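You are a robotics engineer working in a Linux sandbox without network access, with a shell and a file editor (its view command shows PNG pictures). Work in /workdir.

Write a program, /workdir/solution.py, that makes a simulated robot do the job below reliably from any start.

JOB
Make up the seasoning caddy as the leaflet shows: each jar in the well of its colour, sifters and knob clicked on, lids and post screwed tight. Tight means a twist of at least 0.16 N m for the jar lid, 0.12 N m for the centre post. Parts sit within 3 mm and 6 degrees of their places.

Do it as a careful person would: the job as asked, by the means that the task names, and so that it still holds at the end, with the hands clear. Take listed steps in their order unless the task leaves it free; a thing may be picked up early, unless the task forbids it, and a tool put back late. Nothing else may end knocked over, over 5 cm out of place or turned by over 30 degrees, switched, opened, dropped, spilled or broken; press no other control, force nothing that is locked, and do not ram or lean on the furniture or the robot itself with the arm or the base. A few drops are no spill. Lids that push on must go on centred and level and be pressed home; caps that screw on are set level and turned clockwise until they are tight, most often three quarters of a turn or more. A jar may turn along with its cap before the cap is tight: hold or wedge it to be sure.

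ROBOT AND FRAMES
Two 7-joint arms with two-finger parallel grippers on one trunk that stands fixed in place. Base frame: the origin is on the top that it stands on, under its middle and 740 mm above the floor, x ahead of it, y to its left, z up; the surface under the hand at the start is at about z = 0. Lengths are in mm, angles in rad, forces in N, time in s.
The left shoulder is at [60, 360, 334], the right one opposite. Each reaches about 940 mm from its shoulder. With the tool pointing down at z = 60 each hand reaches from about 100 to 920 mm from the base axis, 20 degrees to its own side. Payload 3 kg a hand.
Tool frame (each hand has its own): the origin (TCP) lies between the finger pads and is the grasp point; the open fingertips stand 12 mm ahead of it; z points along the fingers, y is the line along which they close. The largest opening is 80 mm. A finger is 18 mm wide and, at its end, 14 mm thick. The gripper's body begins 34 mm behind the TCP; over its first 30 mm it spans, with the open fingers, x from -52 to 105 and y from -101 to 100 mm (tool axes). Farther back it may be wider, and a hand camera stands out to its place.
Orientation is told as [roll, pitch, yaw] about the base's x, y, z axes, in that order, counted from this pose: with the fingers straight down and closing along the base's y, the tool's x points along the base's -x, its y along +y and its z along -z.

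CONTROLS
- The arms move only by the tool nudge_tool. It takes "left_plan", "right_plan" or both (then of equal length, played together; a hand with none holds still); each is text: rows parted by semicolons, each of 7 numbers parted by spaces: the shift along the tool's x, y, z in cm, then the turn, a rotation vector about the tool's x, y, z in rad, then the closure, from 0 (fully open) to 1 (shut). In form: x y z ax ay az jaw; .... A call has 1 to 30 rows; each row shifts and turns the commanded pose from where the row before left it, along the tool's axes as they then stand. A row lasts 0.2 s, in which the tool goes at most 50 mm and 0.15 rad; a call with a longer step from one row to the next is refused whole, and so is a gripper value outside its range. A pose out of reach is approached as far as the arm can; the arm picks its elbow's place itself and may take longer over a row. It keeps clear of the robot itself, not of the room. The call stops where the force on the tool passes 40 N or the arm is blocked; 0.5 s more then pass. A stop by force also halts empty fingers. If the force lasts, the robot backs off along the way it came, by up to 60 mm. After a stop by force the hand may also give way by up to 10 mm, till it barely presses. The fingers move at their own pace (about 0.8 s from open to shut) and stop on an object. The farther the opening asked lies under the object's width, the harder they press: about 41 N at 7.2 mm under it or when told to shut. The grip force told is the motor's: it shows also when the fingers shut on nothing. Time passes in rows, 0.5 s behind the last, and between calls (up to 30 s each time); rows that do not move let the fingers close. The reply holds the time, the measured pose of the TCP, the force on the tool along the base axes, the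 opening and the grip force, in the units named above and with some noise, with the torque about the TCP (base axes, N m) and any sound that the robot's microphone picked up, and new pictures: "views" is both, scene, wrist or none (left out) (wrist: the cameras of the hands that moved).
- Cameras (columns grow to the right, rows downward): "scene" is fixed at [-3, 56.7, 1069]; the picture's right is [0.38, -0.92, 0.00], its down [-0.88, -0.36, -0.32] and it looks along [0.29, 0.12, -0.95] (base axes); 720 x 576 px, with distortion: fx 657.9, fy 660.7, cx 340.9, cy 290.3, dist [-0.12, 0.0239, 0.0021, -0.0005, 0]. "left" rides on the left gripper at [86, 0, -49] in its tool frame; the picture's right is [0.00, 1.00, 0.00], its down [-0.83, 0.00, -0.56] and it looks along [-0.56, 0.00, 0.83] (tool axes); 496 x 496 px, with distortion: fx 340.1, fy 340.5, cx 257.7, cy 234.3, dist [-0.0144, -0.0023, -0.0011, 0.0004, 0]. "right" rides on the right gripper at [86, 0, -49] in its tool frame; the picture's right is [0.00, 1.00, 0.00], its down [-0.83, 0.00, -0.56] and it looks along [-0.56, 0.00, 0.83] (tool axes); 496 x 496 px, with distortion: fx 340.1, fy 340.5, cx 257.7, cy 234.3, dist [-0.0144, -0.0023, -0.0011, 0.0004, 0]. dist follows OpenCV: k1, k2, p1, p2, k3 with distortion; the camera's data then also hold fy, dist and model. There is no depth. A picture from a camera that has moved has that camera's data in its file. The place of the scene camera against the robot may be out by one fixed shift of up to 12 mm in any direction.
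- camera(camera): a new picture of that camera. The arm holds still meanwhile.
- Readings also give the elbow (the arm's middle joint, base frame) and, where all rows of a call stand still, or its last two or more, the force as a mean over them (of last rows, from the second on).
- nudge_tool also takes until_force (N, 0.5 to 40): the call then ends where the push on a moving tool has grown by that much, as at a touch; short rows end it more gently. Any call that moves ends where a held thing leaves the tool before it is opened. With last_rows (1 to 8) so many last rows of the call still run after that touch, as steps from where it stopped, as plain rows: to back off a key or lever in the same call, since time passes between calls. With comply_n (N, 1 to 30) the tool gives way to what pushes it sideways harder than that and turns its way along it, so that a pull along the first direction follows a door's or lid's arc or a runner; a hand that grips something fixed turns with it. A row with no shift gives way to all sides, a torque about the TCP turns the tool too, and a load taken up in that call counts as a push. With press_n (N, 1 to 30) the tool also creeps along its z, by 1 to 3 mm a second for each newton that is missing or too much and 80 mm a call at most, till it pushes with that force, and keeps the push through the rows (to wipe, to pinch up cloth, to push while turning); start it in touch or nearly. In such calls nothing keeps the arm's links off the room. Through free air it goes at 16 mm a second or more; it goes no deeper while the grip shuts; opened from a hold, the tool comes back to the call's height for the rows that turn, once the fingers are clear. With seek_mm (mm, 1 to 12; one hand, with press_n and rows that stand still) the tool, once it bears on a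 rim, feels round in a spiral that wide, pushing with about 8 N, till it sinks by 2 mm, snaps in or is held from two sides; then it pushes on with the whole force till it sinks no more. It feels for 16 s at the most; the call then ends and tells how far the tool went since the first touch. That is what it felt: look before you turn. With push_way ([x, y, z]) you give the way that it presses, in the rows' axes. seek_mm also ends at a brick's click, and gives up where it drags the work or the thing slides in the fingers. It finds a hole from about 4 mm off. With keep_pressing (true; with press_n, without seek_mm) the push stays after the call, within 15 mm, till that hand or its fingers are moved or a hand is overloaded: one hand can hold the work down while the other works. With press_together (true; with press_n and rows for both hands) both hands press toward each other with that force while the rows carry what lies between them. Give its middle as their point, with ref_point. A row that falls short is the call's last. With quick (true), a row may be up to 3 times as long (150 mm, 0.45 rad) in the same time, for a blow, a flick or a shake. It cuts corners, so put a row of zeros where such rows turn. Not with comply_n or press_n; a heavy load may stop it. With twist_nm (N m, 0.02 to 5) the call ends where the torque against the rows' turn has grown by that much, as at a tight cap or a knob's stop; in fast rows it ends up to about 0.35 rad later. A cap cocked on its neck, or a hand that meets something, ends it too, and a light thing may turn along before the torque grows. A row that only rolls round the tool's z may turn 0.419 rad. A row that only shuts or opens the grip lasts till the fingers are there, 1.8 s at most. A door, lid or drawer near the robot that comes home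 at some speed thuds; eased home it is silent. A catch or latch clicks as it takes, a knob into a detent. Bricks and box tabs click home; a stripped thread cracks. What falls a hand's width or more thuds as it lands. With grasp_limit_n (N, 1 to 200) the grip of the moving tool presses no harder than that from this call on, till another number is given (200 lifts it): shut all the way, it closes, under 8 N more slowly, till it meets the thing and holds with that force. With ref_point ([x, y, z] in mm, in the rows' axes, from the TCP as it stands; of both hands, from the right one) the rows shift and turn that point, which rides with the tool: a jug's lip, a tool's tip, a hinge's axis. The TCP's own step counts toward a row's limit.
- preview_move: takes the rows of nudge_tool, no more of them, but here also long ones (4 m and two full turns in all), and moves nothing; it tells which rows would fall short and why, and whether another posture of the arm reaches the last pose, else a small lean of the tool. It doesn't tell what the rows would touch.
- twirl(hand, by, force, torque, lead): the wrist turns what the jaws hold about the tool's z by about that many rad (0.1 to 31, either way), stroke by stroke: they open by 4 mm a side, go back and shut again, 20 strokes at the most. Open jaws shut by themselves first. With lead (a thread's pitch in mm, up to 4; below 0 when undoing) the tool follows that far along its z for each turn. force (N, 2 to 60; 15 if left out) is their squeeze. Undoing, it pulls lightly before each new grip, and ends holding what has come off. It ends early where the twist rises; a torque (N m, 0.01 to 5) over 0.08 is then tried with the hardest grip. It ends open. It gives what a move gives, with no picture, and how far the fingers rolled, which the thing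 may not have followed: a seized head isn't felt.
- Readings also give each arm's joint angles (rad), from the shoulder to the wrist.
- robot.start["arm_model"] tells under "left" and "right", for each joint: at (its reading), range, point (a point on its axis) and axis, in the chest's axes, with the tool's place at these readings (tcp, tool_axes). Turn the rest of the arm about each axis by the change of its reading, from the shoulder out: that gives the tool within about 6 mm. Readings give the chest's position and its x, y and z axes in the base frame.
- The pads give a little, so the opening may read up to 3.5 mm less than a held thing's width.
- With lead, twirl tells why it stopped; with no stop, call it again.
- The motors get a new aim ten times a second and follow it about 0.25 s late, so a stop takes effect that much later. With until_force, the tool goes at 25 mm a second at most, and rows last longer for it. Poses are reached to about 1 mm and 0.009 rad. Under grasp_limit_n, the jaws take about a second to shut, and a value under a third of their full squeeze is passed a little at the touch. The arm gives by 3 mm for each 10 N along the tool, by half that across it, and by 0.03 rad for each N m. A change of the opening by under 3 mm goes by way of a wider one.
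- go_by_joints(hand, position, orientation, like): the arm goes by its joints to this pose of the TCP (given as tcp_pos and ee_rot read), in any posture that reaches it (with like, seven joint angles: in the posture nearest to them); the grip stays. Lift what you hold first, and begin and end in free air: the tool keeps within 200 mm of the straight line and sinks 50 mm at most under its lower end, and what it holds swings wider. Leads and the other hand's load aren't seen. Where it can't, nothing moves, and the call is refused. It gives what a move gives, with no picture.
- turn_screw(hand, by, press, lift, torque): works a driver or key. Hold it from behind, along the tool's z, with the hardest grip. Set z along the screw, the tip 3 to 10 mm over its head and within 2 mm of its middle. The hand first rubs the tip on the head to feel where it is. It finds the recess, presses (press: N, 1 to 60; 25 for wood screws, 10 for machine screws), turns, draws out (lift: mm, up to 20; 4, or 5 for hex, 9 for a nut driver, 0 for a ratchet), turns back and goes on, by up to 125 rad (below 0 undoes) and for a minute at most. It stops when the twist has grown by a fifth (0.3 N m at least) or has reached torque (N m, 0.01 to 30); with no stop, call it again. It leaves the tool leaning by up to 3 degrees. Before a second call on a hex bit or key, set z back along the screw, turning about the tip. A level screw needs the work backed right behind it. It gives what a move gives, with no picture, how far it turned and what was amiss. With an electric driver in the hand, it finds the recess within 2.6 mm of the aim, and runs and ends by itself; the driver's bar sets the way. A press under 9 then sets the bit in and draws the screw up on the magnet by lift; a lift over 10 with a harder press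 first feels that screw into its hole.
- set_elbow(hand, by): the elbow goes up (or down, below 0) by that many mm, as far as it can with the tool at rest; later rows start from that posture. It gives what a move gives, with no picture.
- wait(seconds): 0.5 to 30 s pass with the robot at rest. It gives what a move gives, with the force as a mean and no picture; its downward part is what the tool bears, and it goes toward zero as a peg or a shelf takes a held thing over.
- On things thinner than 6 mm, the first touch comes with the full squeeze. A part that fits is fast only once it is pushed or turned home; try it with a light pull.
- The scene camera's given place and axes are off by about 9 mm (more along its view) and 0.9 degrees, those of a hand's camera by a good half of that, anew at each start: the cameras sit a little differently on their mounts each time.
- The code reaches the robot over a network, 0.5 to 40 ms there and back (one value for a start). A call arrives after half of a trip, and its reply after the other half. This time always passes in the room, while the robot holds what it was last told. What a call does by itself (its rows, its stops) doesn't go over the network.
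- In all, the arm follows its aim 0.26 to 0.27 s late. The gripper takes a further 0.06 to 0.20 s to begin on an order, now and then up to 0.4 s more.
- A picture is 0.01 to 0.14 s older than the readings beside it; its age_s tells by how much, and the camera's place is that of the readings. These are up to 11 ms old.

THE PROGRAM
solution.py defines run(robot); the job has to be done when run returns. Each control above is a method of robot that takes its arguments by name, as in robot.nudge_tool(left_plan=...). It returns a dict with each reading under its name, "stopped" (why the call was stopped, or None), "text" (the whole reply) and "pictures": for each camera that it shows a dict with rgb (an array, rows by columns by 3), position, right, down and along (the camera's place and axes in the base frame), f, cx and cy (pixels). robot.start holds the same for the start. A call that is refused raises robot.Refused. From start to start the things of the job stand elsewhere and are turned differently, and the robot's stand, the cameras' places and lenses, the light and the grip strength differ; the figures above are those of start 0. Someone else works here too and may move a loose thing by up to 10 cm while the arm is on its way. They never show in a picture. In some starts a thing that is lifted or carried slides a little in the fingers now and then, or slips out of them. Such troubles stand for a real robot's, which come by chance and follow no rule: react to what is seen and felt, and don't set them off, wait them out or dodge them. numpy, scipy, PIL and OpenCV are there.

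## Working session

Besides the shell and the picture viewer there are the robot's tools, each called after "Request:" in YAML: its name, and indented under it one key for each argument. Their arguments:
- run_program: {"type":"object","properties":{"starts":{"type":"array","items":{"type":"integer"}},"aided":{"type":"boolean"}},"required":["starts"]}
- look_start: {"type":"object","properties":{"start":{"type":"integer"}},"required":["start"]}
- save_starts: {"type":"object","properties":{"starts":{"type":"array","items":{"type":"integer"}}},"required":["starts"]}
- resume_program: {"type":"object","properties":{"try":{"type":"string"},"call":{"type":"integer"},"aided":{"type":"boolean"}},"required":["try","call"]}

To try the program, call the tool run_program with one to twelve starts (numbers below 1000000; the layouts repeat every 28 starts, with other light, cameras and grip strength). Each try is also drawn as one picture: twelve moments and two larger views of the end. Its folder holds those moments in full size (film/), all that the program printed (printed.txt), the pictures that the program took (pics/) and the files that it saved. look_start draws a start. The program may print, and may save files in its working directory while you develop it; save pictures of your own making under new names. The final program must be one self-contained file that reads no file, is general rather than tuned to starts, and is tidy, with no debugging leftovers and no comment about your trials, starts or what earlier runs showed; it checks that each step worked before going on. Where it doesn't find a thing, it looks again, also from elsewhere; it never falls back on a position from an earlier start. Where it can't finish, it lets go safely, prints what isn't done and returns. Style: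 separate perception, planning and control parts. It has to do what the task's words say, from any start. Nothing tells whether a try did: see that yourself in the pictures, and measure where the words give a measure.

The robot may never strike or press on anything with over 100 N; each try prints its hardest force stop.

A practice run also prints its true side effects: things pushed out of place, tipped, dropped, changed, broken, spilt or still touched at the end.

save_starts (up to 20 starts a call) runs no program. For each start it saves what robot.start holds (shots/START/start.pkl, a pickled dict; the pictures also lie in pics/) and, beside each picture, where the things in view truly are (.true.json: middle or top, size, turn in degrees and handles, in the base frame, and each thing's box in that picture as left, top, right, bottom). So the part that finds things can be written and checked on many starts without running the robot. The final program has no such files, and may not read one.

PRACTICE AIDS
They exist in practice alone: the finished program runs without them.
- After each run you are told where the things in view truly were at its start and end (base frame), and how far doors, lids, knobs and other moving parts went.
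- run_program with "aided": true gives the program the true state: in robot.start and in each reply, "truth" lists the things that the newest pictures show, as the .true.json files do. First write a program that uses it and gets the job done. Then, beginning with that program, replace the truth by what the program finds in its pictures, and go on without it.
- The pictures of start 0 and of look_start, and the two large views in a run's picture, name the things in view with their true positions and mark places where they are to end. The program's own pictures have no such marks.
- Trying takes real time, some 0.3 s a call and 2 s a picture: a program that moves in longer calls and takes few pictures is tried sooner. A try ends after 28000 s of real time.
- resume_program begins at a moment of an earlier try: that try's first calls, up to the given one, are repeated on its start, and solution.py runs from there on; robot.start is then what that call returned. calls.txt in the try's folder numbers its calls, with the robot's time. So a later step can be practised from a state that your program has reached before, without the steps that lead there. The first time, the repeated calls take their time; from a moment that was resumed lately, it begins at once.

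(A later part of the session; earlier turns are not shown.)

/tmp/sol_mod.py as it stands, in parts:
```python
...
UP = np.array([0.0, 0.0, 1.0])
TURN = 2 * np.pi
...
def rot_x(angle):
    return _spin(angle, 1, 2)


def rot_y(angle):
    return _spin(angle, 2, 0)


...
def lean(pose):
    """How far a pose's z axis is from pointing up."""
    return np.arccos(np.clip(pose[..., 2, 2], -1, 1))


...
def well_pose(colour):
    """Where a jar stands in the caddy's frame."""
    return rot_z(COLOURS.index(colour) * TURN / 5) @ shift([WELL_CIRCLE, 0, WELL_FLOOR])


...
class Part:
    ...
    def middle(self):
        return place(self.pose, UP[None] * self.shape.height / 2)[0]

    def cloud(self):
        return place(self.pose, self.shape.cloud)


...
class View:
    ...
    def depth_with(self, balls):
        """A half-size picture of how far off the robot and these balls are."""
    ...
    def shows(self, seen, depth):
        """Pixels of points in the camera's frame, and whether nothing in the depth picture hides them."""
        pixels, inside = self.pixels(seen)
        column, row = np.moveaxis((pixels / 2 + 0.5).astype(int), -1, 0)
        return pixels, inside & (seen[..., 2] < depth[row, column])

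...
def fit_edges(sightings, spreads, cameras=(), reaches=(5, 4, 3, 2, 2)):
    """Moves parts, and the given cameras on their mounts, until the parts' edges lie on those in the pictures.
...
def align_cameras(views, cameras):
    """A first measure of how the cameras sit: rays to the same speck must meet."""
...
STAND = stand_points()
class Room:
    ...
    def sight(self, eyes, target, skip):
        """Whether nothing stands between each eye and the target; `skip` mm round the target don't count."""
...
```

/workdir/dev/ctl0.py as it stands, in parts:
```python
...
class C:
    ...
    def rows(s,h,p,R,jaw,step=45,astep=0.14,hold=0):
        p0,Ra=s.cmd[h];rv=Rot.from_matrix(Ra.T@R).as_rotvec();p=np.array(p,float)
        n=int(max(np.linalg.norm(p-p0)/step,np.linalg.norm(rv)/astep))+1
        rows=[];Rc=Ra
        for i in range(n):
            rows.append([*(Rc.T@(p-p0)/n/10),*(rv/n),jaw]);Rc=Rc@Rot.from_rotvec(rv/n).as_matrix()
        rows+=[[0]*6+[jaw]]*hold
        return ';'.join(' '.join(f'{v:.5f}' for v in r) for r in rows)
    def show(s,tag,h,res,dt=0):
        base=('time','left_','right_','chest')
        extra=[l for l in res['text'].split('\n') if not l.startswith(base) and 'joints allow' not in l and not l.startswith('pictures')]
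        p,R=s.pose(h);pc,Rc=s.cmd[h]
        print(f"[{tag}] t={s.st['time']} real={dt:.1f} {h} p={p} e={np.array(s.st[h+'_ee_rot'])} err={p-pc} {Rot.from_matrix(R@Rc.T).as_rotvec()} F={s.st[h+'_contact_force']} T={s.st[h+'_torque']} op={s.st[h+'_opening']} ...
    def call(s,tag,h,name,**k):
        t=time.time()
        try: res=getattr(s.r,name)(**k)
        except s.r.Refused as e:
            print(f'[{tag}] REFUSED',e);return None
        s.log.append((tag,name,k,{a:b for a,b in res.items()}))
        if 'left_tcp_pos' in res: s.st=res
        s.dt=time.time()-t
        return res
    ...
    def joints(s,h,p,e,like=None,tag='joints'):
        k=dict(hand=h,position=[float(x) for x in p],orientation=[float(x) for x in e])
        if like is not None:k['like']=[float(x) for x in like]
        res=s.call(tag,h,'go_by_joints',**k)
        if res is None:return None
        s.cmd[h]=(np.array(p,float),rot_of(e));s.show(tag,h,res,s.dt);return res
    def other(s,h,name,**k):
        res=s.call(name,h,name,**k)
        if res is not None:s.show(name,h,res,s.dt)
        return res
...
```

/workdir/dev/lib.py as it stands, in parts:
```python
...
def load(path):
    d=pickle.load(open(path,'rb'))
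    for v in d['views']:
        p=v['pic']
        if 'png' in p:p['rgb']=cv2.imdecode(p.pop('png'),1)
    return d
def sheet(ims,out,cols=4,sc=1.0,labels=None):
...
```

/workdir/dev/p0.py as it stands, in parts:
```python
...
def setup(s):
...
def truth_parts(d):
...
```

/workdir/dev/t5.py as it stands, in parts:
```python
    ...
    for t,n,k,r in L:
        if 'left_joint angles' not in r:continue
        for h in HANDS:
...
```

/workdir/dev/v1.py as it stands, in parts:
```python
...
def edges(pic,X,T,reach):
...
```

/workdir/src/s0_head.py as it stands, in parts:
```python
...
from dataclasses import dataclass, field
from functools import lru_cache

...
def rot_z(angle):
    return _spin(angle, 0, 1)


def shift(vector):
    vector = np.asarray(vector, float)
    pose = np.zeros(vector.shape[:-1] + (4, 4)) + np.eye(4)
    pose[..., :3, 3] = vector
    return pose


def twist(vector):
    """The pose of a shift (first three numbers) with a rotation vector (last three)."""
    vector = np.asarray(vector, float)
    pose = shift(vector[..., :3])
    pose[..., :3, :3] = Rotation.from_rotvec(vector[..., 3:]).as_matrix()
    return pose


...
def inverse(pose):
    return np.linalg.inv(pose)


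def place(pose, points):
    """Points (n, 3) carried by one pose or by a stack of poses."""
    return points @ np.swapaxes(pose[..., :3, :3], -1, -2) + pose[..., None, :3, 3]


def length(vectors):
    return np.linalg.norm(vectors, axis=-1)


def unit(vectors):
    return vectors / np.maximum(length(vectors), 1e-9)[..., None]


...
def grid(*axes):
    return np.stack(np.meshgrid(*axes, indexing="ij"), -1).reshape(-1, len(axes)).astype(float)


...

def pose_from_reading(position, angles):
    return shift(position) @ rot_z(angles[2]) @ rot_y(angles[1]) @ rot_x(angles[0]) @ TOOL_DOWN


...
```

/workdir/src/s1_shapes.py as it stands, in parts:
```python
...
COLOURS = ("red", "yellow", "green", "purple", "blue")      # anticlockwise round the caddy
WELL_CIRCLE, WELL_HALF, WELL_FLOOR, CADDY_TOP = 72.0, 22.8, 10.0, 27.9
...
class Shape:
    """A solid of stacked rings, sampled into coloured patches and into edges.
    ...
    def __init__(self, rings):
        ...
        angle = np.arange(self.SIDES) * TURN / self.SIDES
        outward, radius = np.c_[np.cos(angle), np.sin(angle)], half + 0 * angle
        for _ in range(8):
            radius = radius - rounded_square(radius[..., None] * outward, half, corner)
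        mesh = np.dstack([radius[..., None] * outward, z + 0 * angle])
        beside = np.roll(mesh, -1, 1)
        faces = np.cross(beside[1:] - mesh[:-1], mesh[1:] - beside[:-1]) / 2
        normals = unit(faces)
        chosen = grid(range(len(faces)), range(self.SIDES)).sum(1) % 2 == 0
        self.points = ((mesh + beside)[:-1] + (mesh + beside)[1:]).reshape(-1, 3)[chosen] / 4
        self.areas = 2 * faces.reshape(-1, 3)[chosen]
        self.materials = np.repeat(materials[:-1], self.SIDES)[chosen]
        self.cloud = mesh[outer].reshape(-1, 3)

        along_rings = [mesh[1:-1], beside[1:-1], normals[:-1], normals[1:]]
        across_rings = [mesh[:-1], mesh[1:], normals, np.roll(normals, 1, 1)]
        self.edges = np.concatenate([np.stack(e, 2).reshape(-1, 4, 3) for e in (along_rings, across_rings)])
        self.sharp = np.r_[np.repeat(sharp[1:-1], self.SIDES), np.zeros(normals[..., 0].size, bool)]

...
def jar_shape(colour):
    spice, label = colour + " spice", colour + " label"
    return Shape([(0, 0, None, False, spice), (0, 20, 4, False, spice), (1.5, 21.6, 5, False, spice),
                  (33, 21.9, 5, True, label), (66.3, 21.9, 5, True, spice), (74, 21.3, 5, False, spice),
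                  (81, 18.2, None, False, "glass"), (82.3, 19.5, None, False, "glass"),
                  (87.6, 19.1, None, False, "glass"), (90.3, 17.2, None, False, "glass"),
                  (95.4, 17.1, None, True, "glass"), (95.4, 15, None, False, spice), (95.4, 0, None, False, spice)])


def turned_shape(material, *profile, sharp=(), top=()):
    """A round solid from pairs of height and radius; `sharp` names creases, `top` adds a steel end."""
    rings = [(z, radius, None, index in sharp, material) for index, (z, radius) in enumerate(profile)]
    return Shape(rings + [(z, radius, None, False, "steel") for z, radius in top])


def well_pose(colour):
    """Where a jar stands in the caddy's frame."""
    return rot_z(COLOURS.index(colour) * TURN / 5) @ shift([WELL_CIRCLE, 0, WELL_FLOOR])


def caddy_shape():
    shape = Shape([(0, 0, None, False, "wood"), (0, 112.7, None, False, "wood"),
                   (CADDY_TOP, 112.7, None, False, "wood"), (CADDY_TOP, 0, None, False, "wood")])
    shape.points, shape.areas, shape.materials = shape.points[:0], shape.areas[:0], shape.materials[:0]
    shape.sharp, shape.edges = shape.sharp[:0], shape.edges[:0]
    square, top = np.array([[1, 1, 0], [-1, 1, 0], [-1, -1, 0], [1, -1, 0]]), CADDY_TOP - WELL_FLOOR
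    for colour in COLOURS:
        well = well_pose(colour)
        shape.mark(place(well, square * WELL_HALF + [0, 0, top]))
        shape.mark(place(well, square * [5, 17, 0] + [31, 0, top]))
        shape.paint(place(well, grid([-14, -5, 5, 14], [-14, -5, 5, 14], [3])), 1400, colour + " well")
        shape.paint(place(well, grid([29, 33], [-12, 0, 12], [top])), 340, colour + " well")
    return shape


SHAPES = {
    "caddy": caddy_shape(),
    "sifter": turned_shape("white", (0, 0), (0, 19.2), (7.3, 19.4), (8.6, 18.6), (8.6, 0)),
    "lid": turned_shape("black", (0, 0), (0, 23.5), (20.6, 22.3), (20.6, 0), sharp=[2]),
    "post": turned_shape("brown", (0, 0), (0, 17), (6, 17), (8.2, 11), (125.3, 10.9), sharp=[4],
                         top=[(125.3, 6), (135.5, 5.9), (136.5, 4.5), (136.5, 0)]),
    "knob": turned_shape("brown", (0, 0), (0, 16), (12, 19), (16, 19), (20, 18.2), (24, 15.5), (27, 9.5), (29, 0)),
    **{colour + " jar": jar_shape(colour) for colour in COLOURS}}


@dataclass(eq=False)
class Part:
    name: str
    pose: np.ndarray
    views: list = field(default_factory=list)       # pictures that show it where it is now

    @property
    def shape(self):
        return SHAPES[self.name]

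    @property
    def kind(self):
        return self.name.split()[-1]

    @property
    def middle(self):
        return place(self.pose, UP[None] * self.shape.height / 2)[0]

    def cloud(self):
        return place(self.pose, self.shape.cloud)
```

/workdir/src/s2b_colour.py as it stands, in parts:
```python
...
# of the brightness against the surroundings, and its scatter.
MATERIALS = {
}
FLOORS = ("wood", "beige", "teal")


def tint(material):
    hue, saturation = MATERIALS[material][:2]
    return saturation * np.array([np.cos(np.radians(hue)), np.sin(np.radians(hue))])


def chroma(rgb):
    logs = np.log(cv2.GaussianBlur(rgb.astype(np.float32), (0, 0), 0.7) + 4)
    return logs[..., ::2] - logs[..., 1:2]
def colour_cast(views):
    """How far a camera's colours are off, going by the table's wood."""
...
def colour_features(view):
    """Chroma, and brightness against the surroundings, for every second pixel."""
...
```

```bash
cd /workdir; python3 - <<'E'
s=open('src/s2b_colour.py').read()
s=s.replace("MATERIALS = {\n}",'''MATERIALS = {
    "wood": (-57, 0.42, 0.06, 0.018, 0.0, 0.16), "beige": (-62, 0.22, 0.035, 0.014, 0.0, 0.16),
    "teal": (-170, 0.42, 0.05, 0.035, 0.0, 0.16), "paper": (-58, 0.08, 0.045, 0.02, 0.1, 0.35),
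    "white": (-61, 0.08, 0.045, 0.03, 0.55, 0.25), "black": (-49, 0.1, 0.09, 0.07, -0.8, 0.4),
    "brown": (-47, 0.52, 0.11, 0.035, -0.75, 0.32), "glass": (-59, 0.16, 0.07, 0.03, 0.05, 0.4),
    "steel": (-49, 0.14, 0.14, 0.03, -0.3, 0.5), "hole": (-47, 0.45, 0.25, 0.08, -1.5, 0.45),
    "red": (-13, 0.95, 0.3, 0.11, -0.4, 0.4), "red spice": (-20, 0.75, 0.3, 0.09, -0.4, 0.4),
    "yellow": (-78, 1.3, 0.45, 0.08, -0.1, 0.3), "yellow spice": (-64, 0.95, 0.35, 0.09, -0.2, 0.3),
    "green": (-124, 0.73, 0.25, 0.14, -0.4, 0.4), "green spice": (-90, 0.45, 0.15, 0.08, -0.4, 0.4),
    "purple": (46, 0.58, 0.22, 0.11, -0.45, 0.35), "purple spice": (-66, 0.34, 0.08, 0.035, -0.05, 0.4),
    "blue": (113, 0.45, 0.19, 0.08, -0.4, 0.35), "blue spice": (-50, 0.18, 0.08, 0.045, -0.7, 0.4),
}''')
s+='''

def likelihood(features, material, use_brightness=True):
    _, saturation, along, across, brightness, scatter = MATERIALS[material]
    axis = unit(tint(material)).astype(np.float32)
    squares = ((features[..., :2] @ axis - saturation) / along) ** 2 + (
        features[..., 1::-1] @ (axis * np.float32([1, -1])) / across) ** 2
    if use_brightness:
        squares = squares + ((features[..., 2] - brightness) / scatter) ** 2
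    return (1 + squares / 6) ** -4.5 / (16 * along * across * (scatter if use_brightness else 0.4))


@lru_cache(maxsize=40)
def background(view):
    return sum(likelihood(colour_features(view), floor) for floor in FLOORS) / 3 + 0.05


@lru_cache(maxsize=400)
def evidence(view, material):
    """From -1 to 1: whether each pixel shows this material rather than a floor or anything else."""
    odds = likelihood(colour_features(view), material) / background(view)
    return np.float16(np.clip(np.log(odds + 1e-6) / 2.5, -1, 1))


@lru_cache(maxsize=40)
def floor_shares(view):
    """For each pixel the chance that it shows wood, beige or teal, whatever the shade."""
    chances = np.dstack([likelihood(colour_features(view), name, False) for name in (*FLOORS, "paper")])
    return np.float16(chances[..., :3] / (chances.sum(2, keepdims=True) + 0.3))


def sample(view, depth, seen, image):
    """A half-size image's values at points in the camera's frame, and which of the points are in sight."""
    pixels, shown = view.shows(seen, depth)
    column, row = np.moveaxis((pixels / 2 + 0.5).astype(int), -1, 0)
    return image[row, column], shown


def colour_score(shape, poses, sights):
    """For each pose: the visible area (mm2, over all views) weighed by its evidence, and that area itself."""
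    score, area = np.zeros((2, len(poses)))
    for view, depth in sights:
        to_camera = np.float32(inverse(view.pose) @ poses)
        seen = place(to_camera, np.float32(shape.points))
        facing = -np.einsum("pni,pni->pn", np.float32(shape.areas) @ to_camera[:, :3, :3].swapaxes(1, 2), unit(seen))
        for material in set(shape.materials):
            chosen = shape.materials == material
            values, shown = sample(view, depth, seen[:, chosen], evidence(view, material))
            weights = np.maximum(facing[:, chosen], 0) * shown
            score += (weights * values).sum(1)
            area += weights.sum(1)
    return score, area


def climb(score, poses, spread, rng, settle=None, rounds=6, keep=5, brood=14):
    """The best pose found by varying the best ones again and again; `spread` is in base axes."""
    values = score(poses)
    for scale in 0.65 ** np.arange(rounds):
        best = np.argsort(-values)[:keep]
        parents = np.repeat(poses[best], brood, 0)
        centres = shift(parents[:, :3, 3])
        young = centres @ twist(rng.normal(size=(len(parents), 6)) * spread * scale) @ inverse(centres) @ parents
        young = settle(young) if settle else young
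        poses, values = np.concatenate([poses[best], young]), np.r_[values[best], score(young)]
    return poses[values.argmax()], values.max()
'''
open('src/s2b_colour.py','w').write(s)
s=open('src/s1_shapes.py').read()
s=s.replace('spice, label = colour + " spice", colour + " label"','spice = colour + " spice"').replace('True, label)','True, colour)').replace('colour + " well"','colour')
a=s.index('def turned_shape');b=s.index('def well_pose')
s=s[:a]+'''def turned_shape(*bands, sharp=()):
    """A round solid from bands of a material and its pairs of height and radius; `sharp` pairs are creases."""
    return Shape([(*pair, None, pair in sharp, material) for material, *pairs in bands for pair in pairs])


'''+s[b:]
a=s.index('def caddy_shape');b=s.index('    square, top =')
s=s[:a]+'''def caddy_shape():
    shape = turned_shape(("wood", (0, 0), (0, 112.7), (CADDY_TOP, 112.7), (CADDY_TOP, 3), (40, 3), (40, 0)))
    shape.points, shape.areas, shape.materials = shape.points[:0], shape.areas[:0], shape.materials[:0]
    stud = length(shape.edges[:, 0, :2]) < 4
    shape.sharp, shape.edges = shape.sharp[stud], shape.edges[stud]
'''+s[b:]
a=s.index('SHAPES = ');b=s.index('@dataclass(eq=False)\nclass Part')
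s=s[:a]+'''SHAPES = {
    "caddy": caddy_shape(),
    "sifter": turned_shape(("white", (0, 0), (0, 19.2), (7.3, 19.4), (8.6, 18.6), (8.6, 0))),
    "lid": turned_shape(("black", (0, 0), (0, 23.5), (20.6, 22.3), (20.6, 0)), sharp=[(20.6, 22.3)]),
    "post": turned_shape(("brown", (0, 0), (0, 17), (6, 17), (8.2, 11), (125.3, 10.9)),
                         ("steel", (125.3, 6), (135.5, 5.9), (136.5, 4.5), (136.5, 0)), sharp=[(125.3, 10.9)]),
    "knob": turned_shape(("hole", (0, 0)), ("brown", (0, 6.3), (0, 16), (12, 19), (16, 19), (20, 18.2), (24, 15.5),
                                            (27, 9.5), (29, 0)), sharp=[(0, 6.3)]),
    **{colour + " jar": jar_shape(colour) for colour in COLOURS}}
NEEDED = {**{name: 1 for name in SHAPES}, "sifter": 5, "lid": 5}


'''+s[b:]
s=s.replace('''        chosen = grid(range(len(faces)), range(self.SIDES)).sum(1) % 2 == 0
''','''        chosen = grid(range(len(faces)), range(self.SIDES)).sum(1) % 3 == 0
''').replace("self.areas = 2 * faces","self.areas = 3 * faces")
open('src/s1_shapes.py','w').write(s)
E
cat > src/s2c_table.py <<'E'


# ======================================================================================================
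# Perception: the table, its boards, the walls and the leaflets
# ======================================================================================================

BOARD = 8.0                                 # thickness of the cutting boards
PAGE_HALF, PAGE_SLOPE, STAND_DEPTH = 210.0, np.array([139.0, 0, 264]), 193.0


class TableMap:
    """A plan of the table: which floor each cell has, as far as it has been seen."""

    STEP = 8.0
    XS, YS = np.arange(-140, 1000, STEP), np.arange(-1200, 1300, STEP)

    def __init__(self):
        self.cells = grid(self.XS, self.YS, [BOARD / 2])
        self.sums = np.zeros((len(self.cells), 4))

    def add(self, view, depth):
        shares, shown = sample(view, depth, place(inverse(view.pose), self.cells), floor_shares(view))
        weights = shown * (length(self.cells - view.pose[:3, 3]) < 800)
        self.sums += np.c_[shares, np.ones(len(shares))] * weights[:, None]

    def floors(self):
        """For each cell the index of its floor, or -1."""
        shares = self.sums[:, :3] / np.maximum(self.sums[:, 3:], 1)
        return np.where(shares.sum(1) > 0.5, shares.argmax(1), -1).reshape(len(self.XS), -1)

    def extent(self):
        """How far the table is known to go: back, left and right."""
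        floor = ndimage.binary_opening(self.floors() >= 0, np.ones((3, 3))) & (self.XS[:, None] > 100)
        xs, ys = self.XS[floor.sum(1) > 12], self.YS[floor[self.XS < 480].sum(0) > 12]
        return (xs.max(), ys.max(), ys.min()) if len(xs) and len(ys) else (0.0, 0.0, 0.0)

    def boards(self):
        """Which cells lie on a board; a board is a rectangle, whatever stands on it."""
        floors, mask = self.floors(), np.zeros((len(self.XS), len(self.YS)), np.uint8)
        for floor in (1, 2):
            patches, count = ndimage.label(ndimage.binary_opening(floors == floor, np.ones((3, 3))))
            if count:
                largest = patches == 1 + np.bincount(patches.ravel())[1:].argmax()
                corners = cv2.boxPoints(cv2.minAreaRect(np.float32(np.argwhere(largest)[:, ::-1])))
                cv2.fillConvexPoly(mask, np.round(corners).astype(np.int32), 1)
        return mask > 0


def leaflet_points(pose):
    page = grid(np.linspace(0, 1, 28), np.linspace(-PAGE_HALF, PAGE_HALF, 39))
    sides = grid(np.linspace(0, STAND_DEPTH, 17), [-PAGE_HALF, -150, 150, PAGE_HALF], np.arange(0, 265, 12))
    behind = (sides[:, 0] >= sides[:, 2] * PAGE_SLOPE[0] / PAGE_SLOPE[2]) & (
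        (abs(sides[:, 1]) < PAGE_HALF) | (sides[:, 2] == 0))
    return place(pose, np.r_[page[:, :1] * PAGE_SLOPE + page[:, 1:] * [0, 1, 0], sides[behind]])


def find_leaflets(views, extent, rng):
    """Poses (middle of the front foot, x pointing back) of the leaflets on their stands."""
    def outline(margin):
        rise, half = np.linspace(0.03, 0.9, 12)[:, None] * PAGE_SLOPE, PAGE_HALF - margin
        foot = grid([margin], np.linspace(-200, 200, 24), [1.9 * max(margin, 0)])
        return np.r_[foot, rise + [0, half, 0], rise - [0, half, 0]]

    def score(poses, margins):
        total = np.zeros(len(poses))
        for view in views:
            to_camera = np.float32(inverse(view.pose) @ poses)
            bare = 1 - floor_shares(view).sum(2, dtype=np.float32)
            for margin in margins:
                inner, shown = sample(view, view.robot_depth, place(to_camera, outline(margin)),
                                      evidence(view, "paper") > 0)
                outer, also = sample(view, view.robot_depth, place(to_camera, outline(-margin)), bare)
                total += ((inner * (1 - outer) - 0.5 * (1 - inner)) * (shown & also)).sum(1) / len(margins)
        return total

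    back, left, right = extent
    x, y, yaw = grid(np.arange(340, back - 150, 40), np.arange(right, left - 150, 50), [-0.5, -0.25, 0, 0.25, 0.5]).T
    starts = shift(np.c_[x, y, 0 * x]) @ rot_z(yaw)
    rough, found = score(starts, [30]), []
    for _ in range(3):
        if not len(rough) or rough.max() < -1e5:
            break
        pose, _ = climb(partial(score, margins=[8, 24]), starts[np.argsort(-rough)[:12]], [20, 25, 0, 0, 0, 0.12],
                        rng, rounds=4, brood=10)
        pose, value = climb(partial(score, margins=[3, 6]), pose[None], [6, 8, 0, 0, 0, 0.03], rng, rounds=4, brood=8)
        rough[abs(starts[:, 1, 3] - pose[1, 3]) < 2 * PAGE_HALF] = -1e6
        if value > 20 and all(abs(pose[1, 3] - other[1, 3]) > 400 for other in found):
            found.append(pose)
    return found


def find_clutter(sights, extent):
    """Points of low things that are no known part: no view shows a floor there, and some show a thing."""
    back, left, right = extent
    points = grid(np.arange(-60, back - 15, 10), np.arange(right + 15, left - 15, 10), np.arange(8, 130, 15))
    free, filled = np.zeros((2, len(points)))
    for view, depth in sights:
        floor = cv2.dilate(floor_shares(view).sum(2, dtype=np.float32), np.ones((2, 2))) > 0.25
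        kinds = np.where(np.isfinite(depth[:len(floor), :floor.shape[1]]), 0, np.where(floor, 1, 2))
        kind, shown = sample(view, depth, place(inverse(view.pose), points), kinds)
        free += shown & (kind == 1)
        filled += shown & (kind == 2)
    solid = ((filled >= 2) & (filled > 4 * free)).reshape(len(np.unique(points[:, 0])), -1, 9)
    patches, _ = ndimage.label(solid, np.ones((3, 3, 3)))
    grounded = np.flatnonzero(np.bincount(patches[..., :2].ravel())[1:] >= 5) + 1
    return points[np.isin(patches, grounded).ravel()]
E
sed -i 's/^from functools import lru_cache/from functools import lru_cache, partial/' src/s0_head.py
cat > dev/p7.py <<'E'
from dev.p0 import *
FM=np.array([(0,9,5,10),(0,10,-6,12),(0,12,-16,12),(0,17,-25,12),(0,26,-32,13)],float)
def survey(s):
    d,cams,V=setup(s);V=[v for v in V if v.tag in('start','side','survey')]
    sb=np.c_[STAND[::7],np.full(len(STAND[::7]),12)];col=np.concatenate([grid([60],[y],np.arange(60,380,40),[64]) for y in(360,-360)])
    for v in V:v.robot_depth=np.minimum(v.robot_depth,v.depth_with(np.r_[sb,col]))
    for c in cams.values():c.cast=colour_cast([v for v in V if v.camera is c])
    align_cameras(V,list(cams.values()));return d,cams,V
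if __name__=='__main__':
  ims=[]
  for s in sorted(FILES):
    d,cams,V=survey(s);t=time.time();T=TableMap()
    for v in V:T.add(v,v.robot_depth)
    ex=T.extent();L=find_leaflets(V,ex,np.random.default_rng(0));y0=[t for t in d['truth'] if 'caddy base'==t['name']][0]['centre'][1]
    print(s,y0,np.array(ex)-[0,y0,y0],[(int(p[0,3]),int(p[1,3]-y0),round(float(np.degrees(np.arctan2(p[1,0],p[0,0]))))) for p in L],round(time.time()-t,1))
    im=np.array([(200,150,90),(220,220,190),(40,150,150),(0,0,0)],np.uint8)[T.floors()];im[T.boards()]//=np.array([1,2,1],np.uint8);im=cv2.resize(im,None,fx=2,fy=2,interpolation=0)
    for p in L:
        for x,y,z in leaflet_points(p)[::3]:im[int((x+144)/4),int((y+1204)/4)%im.shape[1]]=(255,0,0)
    ims.append(im[::-1,::-1])
  sheet(ims,'dev/m.jpg',3,1,sorted(FILES))
E
python3 -m dev.p7
```

```text
0 302.0 [  780.   634. -1054.] [(495, 70, -2), (498, -740, 1)] 4.5
3 410.0 [  780.   630. -1058.] [(503, -89, 5), (497, -747, 0)] 5.5
6 -90.0 [  780.   642. -1046.] [(499, -748, 0), (483, -10, -8)] 5.6
7 503.0 [  780.   633. -1055.] [(501, 45, -12), (498, -742, 0)] 4.7
8 106.0 [ 996.  630. -994.] [(511, -8, 6), (781, 429, 0), (499, -749, 1)] 5.7
10 411.0 [  788.   629. -1059.] [(498, 68, 0), (496, -750, 0)] 5.1
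11 -91.0 [  780.   947. -1037.] [(497, -744, 0), (495, 105, -1)] 6.1
13 -40.0 [ 780.  632. -840.] [(495, -15, -9), (495, -746, 0)] 4.9
18 418.0 [  780.   622. -1058.] [(493, 58, 3), (495, -755, 1)] 3.7
21 510.0 [  780.   626. -1062.] [(498, 122, -12), (496, -748, 0)] 5.6
22 412.0 [  780.   628. -1068.] [(481, 30, -6), (498, -751, 0)] 4.2
27 204.0 [  900.   628. -1052.] [(493, 88, -2), (497, -741, 0)] 4.6
```

View /workdir/dev/m.jpg

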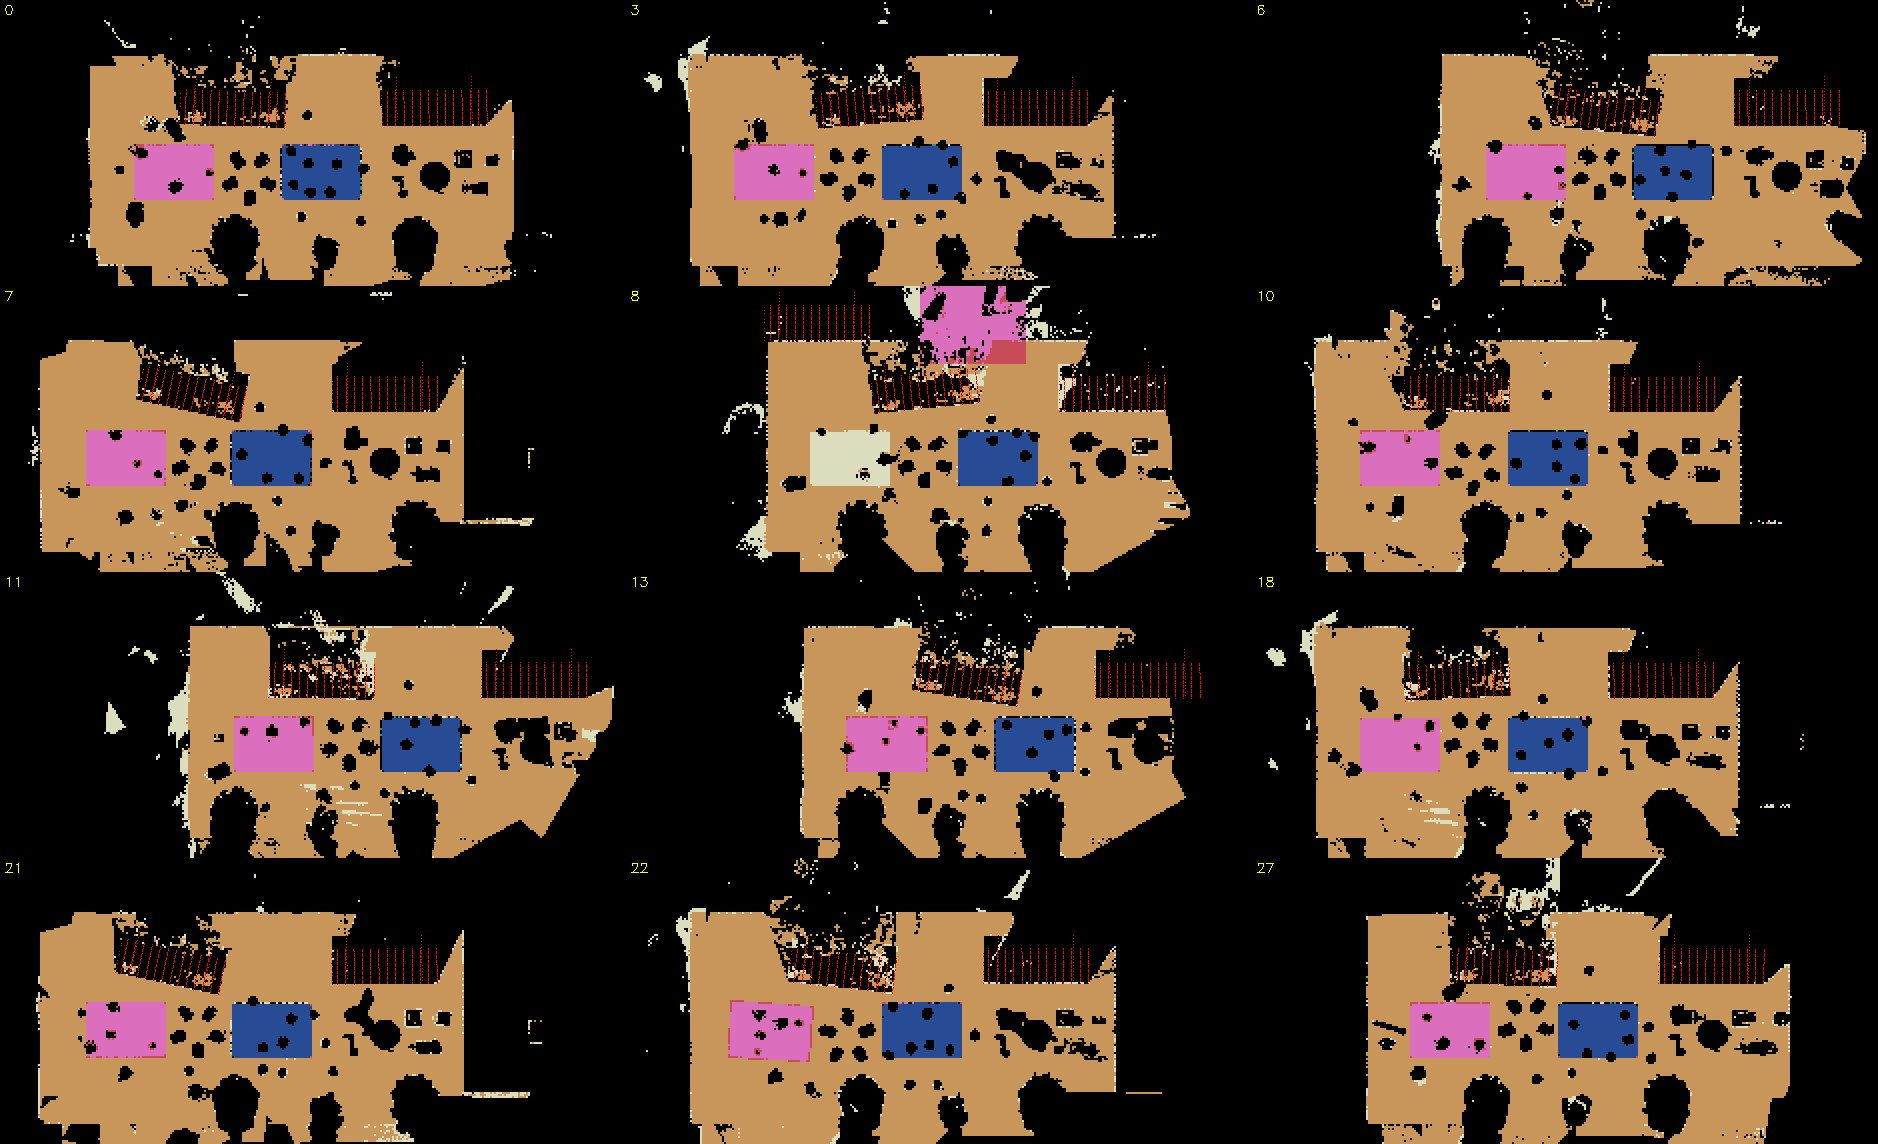

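```bash
cd /workdir; python3 - <<'E'
s=open('src/s2c_table.py').read()
a=s.index('    def extent(self):');b=s.index('def leaflet_points')
s=s[:a]+'''    def extent(self):
        """How far the table is known to go: back, left and right."""
        wood = ndimage.binary_opening(self.floors() == 0, np.ones((5, 5))) & (self.XS[:, None] > 100)
        xs, ys = self.XS[wood.sum(1) > 14], self.YS[wood[self.XS < 480].sum(0) > 10]
        return (xs.max(), ys.max(), ys.min()) if len(xs) and len(ys) else (0.0, 0.0, 0.0)

    def heights(self):
        """The floor's height in each cell.  A board is a rectangle, whatever stands on it."""
        back, left, _ = self.extent()
        floors = np.where((self.XS[:, None] < back - 30) & (self.YS < left - 30), self.floors(), -1)
        mask = np.zeros(floors.shape, np.uint8)
        for floor in (1, 2):
            patches, count = ndimage.label(ndimage.binary_opening(floors == floor, np.ones((4, 4))))
            if count:
                largest = patches == 1 + np.bincount(patches.ravel())[1:].argmax()
                corners = cv2.boxPoints(cv2.minAreaRect(np.float32(np.argwhere(largest)[:, ::-1])))
                cv2.fillConvexPoly(mask, np.round(corners).astype(np.int32), 1)
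        return BOARD * mask

    def lookup(self, plan, points):
        index = np.round((points[..., :2] - [self.XS[0], self.YS[0]]) / self.STEP).astype(int)
        return plan[tuple(np.moveaxis(np.clip(index, 0, np.array(plan.shape) - 1), -1, 0))]


'''+s[b:]
open('src/s2c_table.py','w').write(s)
E
sed -i 's/robot_depth/fixed_depth/g' src/*.py dev/p*.py
cat > src/s2d_parts.py <<'E'


# ======================================================================================================
# Perception: finding the parts
# ======================================================================================================

ANY_WAY = np.diag([5, 5, 4, 0.15, 0.15, 0.15])
SLIDING = np.diag([4, 4, 0.1, 0, 0, 0.1])


def resting_ways(name):
    """The turns in which a loose part may lie."""
    shape, kind = SHAPES[name], name.split()[-1]
    if kind == "caddy":
        return rot_z(np.arange(36) * TURN / 36)
    ways = [rot_z(np.arange(3 if shape.square else 1) * np.pi / 6)]
    if kind in ("jar", "post"):
        ways.append(rot_z(np.arange(20) * TURN / 20) @ rot_y(np.pi / 2))
    if kind == "knob":
        ways.append(rot_x([np.pi]))
    return np.concatenate(ways)


def likely_places(name, sights, cells, count):
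    """Where in a plan of cells (rows, columns, xy) the colours of a part show from most sides."""
    material, heights = {"sifter": ("white", [12]), "lid": ("black", [20]), "knob": ("brown", [18]),
                         "post": ("brown", [16, 70]), "caddy": ("purple", [20])}.get(
        name, (name.split()[0], [25, 52]))
    peaks = []
    for height in heights:
        points = np.dstack([cells, np.full(cells.shape[:2], height)]).reshape(-1, 3)
        total, seen = np.zeros((2, len(points)))
        for view, depth in sights:
            values, shown = sample(view, depth, place(inverse(view.pose), points), evidence(view, material))
            total += (1 + values) * shown
            seen += shown
        plan = ndimage.gaussian_filter((total / (seen + 0.5)).reshape(cells.shape[:2]), 1.0)
        best = (plan == ndimage.maximum_filter(plan, 9)) & (plan > 0.55)
        peaks += zip(plan[best], cells[best])
    places = []
    for _, cell in sorted(peaks, key=lambda peak: -peak[0]):
        if all(length(cell - other) > 22 for other in places):
            places.append(cell)
    return places[:count]


def in_sight(point, sights, most):
    """The nearest of the sights that show a point."""
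    seen = [place(inverse(view.pose), point[None]) for view, _ in sights]
    order = sorted(range(len(sights)), key=lambda index: length(seen[index][0]))
    return [sights[i] for i in order if sights[i][0].shows(seen[i] * 0.85, sights[i][1])[1][0]][:most]


def search_pose(name, starts, sights, spread, rng):
    """The pose of a loose part, near one of the starts, that its colours support best."""
    shape = SHAPES[name]
    centre = shift(UP * shape.height / 2)

    def settle(poses):
        lowest = (poses[:, 2, :3] @ (shape.cloud[::2] - centre[:3, 3]).T).min(1) + poses[:, 2, 3]
        return shift((np.clip(lowest, 0, 0 if name == "caddy" else BOARD) - lowest)[:, None] * UP) @ poses

    def score(poses):
        return colour_score(shape, poses @ inverse(centre), sights)[0]

    return climb(score, settle(starts @ centre), spread, rng, settle)[0] @ inverse(centre)


def grade(part, sights, spread, reaches=(5, 4, 3, 2, 2)):
    """Fits a part to its edges.  Returns how well edges and colours bear it out: above 0 it is there."""
    support = fit_edges({part: sights}, {part: spread}, reaches=reaches)[part]
    (score,), (area,) = colour_score(part.shape, part.pose[None], sights)
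    part.debug = (round(support, 2), round(score / (area + 300), 2), int(area))
    return support + score / (area + 300) - 0.75


def identify(name, spot, sights, rng):
    """The best fit of a part of this name near a spot, and its grade."""
    shape, best = SHAPES[name], (-np.inf, None)
    sights = in_sight(np.r_[spot, 25], sights, 6)
    if not sights:
        return best
    ways = resting_ways(name)
    for tilt in np.unique(lean(ways).round(2)):
        turns = ways[lean(ways).round(2) == tilt]
        if name == "caddy":
            starts = shift(np.r_[spot, 0]) @ turns @ inverse(well_pose("purple"))
        else:
            along = np.arange(-48, 49, 16) if name == "post" and tilt else [0]
            starts = turns[:, None] @ shift(grid([0], [0], along) - UP * shape.height / 2)
            starts = (shift(grid([-8, 0, 8], [-8, 0, 8], [0]) + [*spot, 0])[:, None] @ starts.reshape(-1, 4, 4))
        rocking = 0 if name == "caddy" else 0.04 if name == "post" else 0.1
        spread = [5, 5, 4, rocking, rocking, 0.15]
        part = Part(name, search_pose(name, starts.reshape(-1, 4, 4), sights, spread, rng))
        value = grade(part, sights, SLIDING if name == "caddy" else ANY_WAY, (4, 3, 3, 2, 2))
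        if value > best[0]:
            best = value, part
    return best
E
cat > dev/p8.py <<'E'
from dev.p7 import *
import sys
rng=np.random.default_rng(0)
for s in map(int,sys.argv[1:]):
    d,cams,V=survey(s);t=time.time();T=TableMap()
    for v in V:T.add(v,v.fixed_depth)
    ex=T.extent();L=find_leaflets(V,ex,rng)
    lp=np.concatenate([leaflet_points(p) for p in L])
    for v in V:v.fixed_depth=v.depth_with(np.c_[lp,np.full(len(lp),8)])
    xs,ys=np.arange(-30,ex[0]-20,6),np.arange(ex[2]+20,ex[1]-10,6);cells=grid(xs,ys).reshape(len(xs),-1,2)
    TP=truth_parts(d);S=[(v,v.fixed_depth) for v in V];print('==',s,ex,round(time.time()-t,1))
    for name in SHAPES:
        out=[]
        for spot in likely_places(name,S,cells,NEEDED[name]+4):
            g,p=identify(name,spot,S,rng)
            if p is None:continue
            m=[q for q in TP if length(q.middle[:2]-p.middle[:2])<25]
            tag='T' if m and m[0].name==name else m[0].name[:4] if m else str(p.middle[:2].astype(int))
            if tag=='T':tag+='%.0f/%d:%d'%(length(m[0].middle[:2]-p.middle[:2]),np.degrees(lean(p.pose)),m[0].t['tilt'])
            if tag[0]=='T' or g>-.1:out.append(f'{tag} {p.debug[0]:.2f} {p.debug[1]:.2f}')
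        print(name,sum(q.name==name for q in TP),' | '.join(out).replace('0.','.'))
    print(round(time.time()-t,1))
E
python3 -m dev.p8 0 8 27
```

```text
== 0 (np.float64(772.0), np.float64(936.0), np.float64(-752.0)) 5.5
caddy 1 T1/0:0 .85 .96
sifter 5 T1/17:0 .78 .82 | T0/12:0 .68 .89 | T1/12:0 .69 .78 | [ 248 -602] .68 .77 | T0/17:0 .85 .69 | T0/9:0 .86 .68 | [ 354 -665] .42 .31 | [ 56 283] .90 .75
lid 5 T1/12:14 .94 .81 | T0/1:0 .93 .65 | T1/3:0 .87 .57 | [ 250 -626] .55 .77 | T1/0:0 .95 .62 | T1/3:0 .77 .53 | blue .59 .46 | [-2 -1] .63 .80
post 1 T1/0:0 .89 .87
knob 0 post .61 .71 | [319 818] .80 .84 | [ 364 -623] .45 .43 | [ 259 -543] .58 .24
red jar 1 T0/86:90 .68 .84 | [ 307 -439] .43 .38 | [ 297 -438] .52 .34 | [ 375 -294] .51 .29
yellow jar 1 T1/0:0 .77 .55
green jar 1 T0/88:90 .82 .81 | [762 901] .55 .24
purple jar 1 T2/1:0 .83 .54 | T1/0:0 .86 .54 | [ 2 16] .64 .22
blue jar 1 T1/1:0 .81 .81 | [ 253 -593] .59 .51 | T1/1:0 .77 .81 | [0 9] .73 .72
42.3
== 8 (np.float64(772.0), np.float64(728.0), np.float64(-880.0)) 5.5
caddy 1 T2/0:0 .96 .92
sifter 5 T2/15:0 .86 .80 | T2/15:0 .81 .79 | T3/17:0 .89 .75 | T3/14:0 .87 .72 | T3/14:0 .93 .65 | [ 248 -834] .68 .62 | [ -2 -17] .51 .60 | [ 55 283] .73 .55
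lid 5 T2/0:0 .95 .67 | T2/0:0 .98 .70 | T2/0:0 .97 .69 | T2/1:0 .98 .61 | [ 1 -8] .40 .76 | [ 246 -845] .64 .66 | T2/0:0 .99 .56 | blue .58 .62
post 1 knob .40 .39 | [ 254 -728] .51 .36 | T1/0:0 .93 .71
knob 1 T1/16:24 .82 .94 | [ 256 -740] .44 .61 | post .67 .56 | [ 285 -484] .60 .33 | [ 357 -834] .53 .23
red jar 1 [ 313 -626] .34 .44 | T2/1:0 .76 .78 | [ 273 -630] .37 .44 | [ 522 -482] .46 .61
yellow jar 1 T2/89:90 .81 .70 | [ 361 -784] .58 .21 | [ 358 -766] .52 .21 | gree .77 -.06
green jar 1 T4/2:0 .76 .56
purple jar 1 T1/0:0 .82 .57 | blue .65 .38 | [ -1 -14] .49 .18 | [-7 23] .35 .30
blue jar 1 T2/1:0 .81 .80 | [-19 -10] .48 .71 | [-26 -10] .38 .75 | [14 16] .31 .63
40.8
== 27 (np.float64(780.0), np.float64(832.0), np.float64(-848.0)) 5.2
caddy 1 T0/0:0 .99 .91
sifter 5 T1/14:0 .96 .84 | T1/15:0 .84 .87 | T0/14:0 .86 .84 | T0/16:0 .79 .76 | T1/12:0 .92 .84 | [ 238 -714] .74 .82 | [ 18 289] .54 .79 | [ 48 282] .54 .71 | [ 666 -347] .48 .59
lid 5 T0/1:0 .94 .71 | T1/0:0 .95 .68 | T0/0:0 .98 .70 | T0/1:0 .90 .65 | T1/1:0 .99 .76 | [ 243 -730] .62 .76 | [ 33 289] .51 .56 | [ 355 -815] .42 .59
post 1 T1/93:93 .89 .92 | T1/93:93 .89 .92 | [ 271 -644] .55 .24
knob 0 [361 595] .92 .93 | [307 700] .53 .70 | lid .56 .50 | [ 365 -728] .68 .51 | [ 262 -647] .62 .37
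red jar 1 T0/0:0 .75 .76 | [ 313 -535] .38 .41 | [ 276 -543] .38 .36 | T1/0:0 .73 .76
yellow jar 1 T1/0:0 .82 .55 | T1/0:0 .78 .56
green jar 1 T1/88:90 .87 .77 | [ 250 -709] .58 .11
purple jar 1 T1/89:90 .86 .76 | [-3 13] .55 .34
blue jar 1 T0/1:0 .78 .74 | [ 244 -706] .58 .43 | [-12   0] .70 .69
46.6
```

```bash
cd /workdir; python3 - <<'E'
from dev.lib import *
L=pickle.load(open('runs/010_start17/log.pkl','rb'));q0=None
for i,(tag,name,k,r) in enumerate(L):
    if 'left_tcp_pos' not in r:continue
    q=np.array(r['left_joint angles'])
    if 7<=i<=22 or 50<=i<=58:
        plan=k.get('left_plan','');rows=plan.split(';')
        ex=[l for l in r['text'].split('\n') if not l.startswith(('time','left_','right_','chest','pictures')) and 'joints allow' not in l]
        print(i,name[:5],{a:b for a,b in k.items() if 'plan' not in a and a not in('like','position','orientation','hand')},len(rows),rows[0][-40:].replace('0.00000','0'),'t',r['time'],r['left_tcp_pos'],q,r['left_contact_force'],r['left_torque'][2],r['stopped'] and r['stopped'][:90],[e[:80] for e in ex if 'stopped' not in e])
print([k for k in r])
E
```

```text
7 go_by {} 1  t 12.8 [312.9, 208.0, 270.5] [ 0.53 -0.77  0.01  2.92  0.01  0.99  1.33] [-0.5, -0.3, -0.4] 0.0 None []
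8 go_by {} 1  t 15.5 [313.2, 207.7, 158.0] [-0.42 -0.9   1.25  2.95  1.11  0.97  0.6 ] [-0.5, 0.1, -0.2] 0.01 None []
9 nudge {'until_force': 4, 'views': 'wrist'} 13  0.19231 0 0 0 1.00000 t 17.9 [313.2, 208.2, 143.2] [-0.45 -0.85  1.31  2.95  1.16  0.91  0.58] [1.0, 0.3, 0.2] 0.0 stopped in row 9 (left hand): the force on the tool changed by as much as was asked; the c []
10 nudge {'twist_nm': 0.1} 25  0.00229 0.00019 0.00007 0.09604 1.00000 t 23.5 [312.4, 208.7, 142.6] [-0.2  -0.53  0.98  3.    0.81  0.62 -1.6 ] [-1.3, 1.9, -3.4] -0.03 None []
11 nudge {} 1  0 0 0 0 0.57500 t 24.9 [313.1, 207.9, 143.7] [-0.2  -0.53  0.98  3.    0.81  0.62 -1.59] [0.0, -0.8, 0.1] 0.03 None []
12 nudge {} 7 01533 -0 -0 -0.34286 0.57500 t 26.9 [312.6, 208.8, 145.1] [-0.45 -0.86  1.29  2.96  1.15  0.93  0.58] [-0.2, 0.1, -0.4] 0.03 None []
13 nudge {} 1  0 0 0 0 1.00000 t 27.8 [312.6, 209.0, 144.9] [-0.45 -0.86  1.3   2.96  1.15  0.92  0.57] [-0.5, -0.1, 0.5] 0.04 None []
14 nudge {'twist_nm': 0.1} 25 -0.00251 0 0 0.09600 1.00000 t 33.4 [312.9, 208.7, 144.4] [-0.2  -0.54  0.98  3.    0.81  0.63 -1.6 ] [-0.5, 0.3, -0.1] -0.04 None []
15 nudge {} 1  0 0 0 0 0.57500 t 34.9 [312.9, 208.7, 144.4] [-0.2  -0.54  0.98  3.    0.81  0.63 -1.6 ] [-0.2, -0.7, -0.5] -0.02 None []
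16 nudge {} 7 00105 -0 -0 -0.34286 0.57500 t 36.8 [313.3, 207.5, 144.4] [-0.46 -0.86  1.3   2.95  1.16  0.93  0.58] [0.4, -0.7, -0.7] -0.03 None []
17 nudge {} 1  0 0 0 0 1.00000 t 37.9 [313.0, 208.1, 144.2] [-0.46 -0.85  1.3   2.95  1.15  0.93  0.57] [-1.0, 1.1, 0.3] 0.02 None []
18 nudge {'twist_nm': 0.1} 25  0.00309 0 0 0.09600 1.00000 t 43.5 [312.7, 207.2, 143.9] [-0.21 -0.54  0.99  3.    0.82  0.63 -1.6 ] [-0.5, 0.8, 0.2] -0.01 None []
19 nudge {} 1  0 0 0 0 0.57500 t 44.4 [312.7, 207.2, 143.9] [-0.21 -0.54  0.99  3.    0.82  0.63 -1.6 ] [0.2, 0.3, 0.7] 0.01 None []
20 nudge {} 7 00390 -0 -0 -0.34286 0.57500 t 46.4 [312.4, 208.7, 145.3] [-0.45 -0.87  1.3   2.95  1.16  0.93  0.58] [0.4, -0.8, 0.3] -0.01 None []
21 nudge {} 1  0 0 0 0 1.00000 t 47.3 [312.9, 208.2, 145.4] [-0.45 -0.86  1.3   2.96  1.16  0.93  0.57] [2.4, -1.6, 0.4] 0.04 None []
22 nudge {'twist_nm': 0.1} 25 -0.00371 0 0 0.09600 1.00000 t 52.9 [312.6, 208.1, 144.9] [-0.2  -0.55  0.99  3.    0.81  0.64 -1.6 ] [-1.8, 2.9, 0.8] 0.06 None []
50 nudge {} 4  0.10000 0 0 0 1.00000 t 97.5 [312.9, 208.0, 189.1] [-0.3  -0.89  1.05  2.96  0.94  0.99 -0.61] [0.2, -0.7, 0.5] -0.02 None []
51 nudge {} 4  0.10000 0 0 0 1.00000 t 98.9 [313.3, 208.4, 186.1] [-0.31 -0.88  1.06  2.96  0.94  0.98 -0.61] [-0.2, -0.6, -0.1] 0.0 None []
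52 nudge {} 4  0.10000 0 0 0 1.00000 t 100.2 [313.2, 208.4, 183.9] [-0.31 -0.87  1.07  2.96  0.95  0.97 -0.62] [0.6, 0.1, -0.5] 0.01 None []
53 nudge {} 4  0.10000 0 0 0 1.00000 t 101.6 [313.1, 207.3, 181.5] [-0.31 -0.87  1.07  2.96  0.96  0.96 -0.61] [0.2, 0.0, -0.1] -0.01 None []
54 nudge {} 4  0.10000 0 0 0 1.00000 t 102.9 [313.1, 207.4, 179.8] [-0.31 -0.86  1.08  2.96  0.96  0.95 -0.62] [0.5, 0.5, 0.2] 0.02 None []
55 nudge {} 4  0.10000 0 0 0 1.00000 t 104.2 [313.1, 207.5, 178.3] [-0.32 -0.85  1.09  2.96  0.96  0.95 -0.62] [-0.3, -0.5, 0.2] 0.0 None []
56 nudge {} 4  0.10000 0 0 0 1.00000 t 105.6 [313.0, 207.6, 176.2] [-0.32 -0.85  1.09  2.96  0.97  0.94 -0.62] [-1.2, 0.6, -1.1] -0.03 None []
57 nudge {} 4  0.10000 0 0 0 1.00000 t 106.9 [313.5, 207.6, 174.4] [-0.32 -0.84  1.1   2.96  0.97  0.93 -0.62] [-0.6, 0.8, 3.5] 0.01 None []
58 nudge {} 4  0.10000 0 0 0 1.00000 t 108.3 [313.3, 207.8, 173.2] [-0.32 -0.84  1.1   2.96  0.97  0.93 -0.62] [-1.5, 1.8, 4.3] -0.02 None ['heard: snap']
['stopped', 'text', 'time', 'left_tcp_pos', 'left_ee_rot', 'left_contact_force', 'left_mean force', 'left_torque', 'left_opening', 'left_gripper_force', 'left_joint angles', 'left_elbow', 'right_tcp_pos', 'right_ee_rot', 'right_contact_force', 'right_mean force', 'right_torque', 'right_opening', 'right_gripper_force', 'right_joint angles', 'right_elbow', "left joints allow a turn about the tool's z of", 'chest position', 'chest axes', 'truth', 'pictures']
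```

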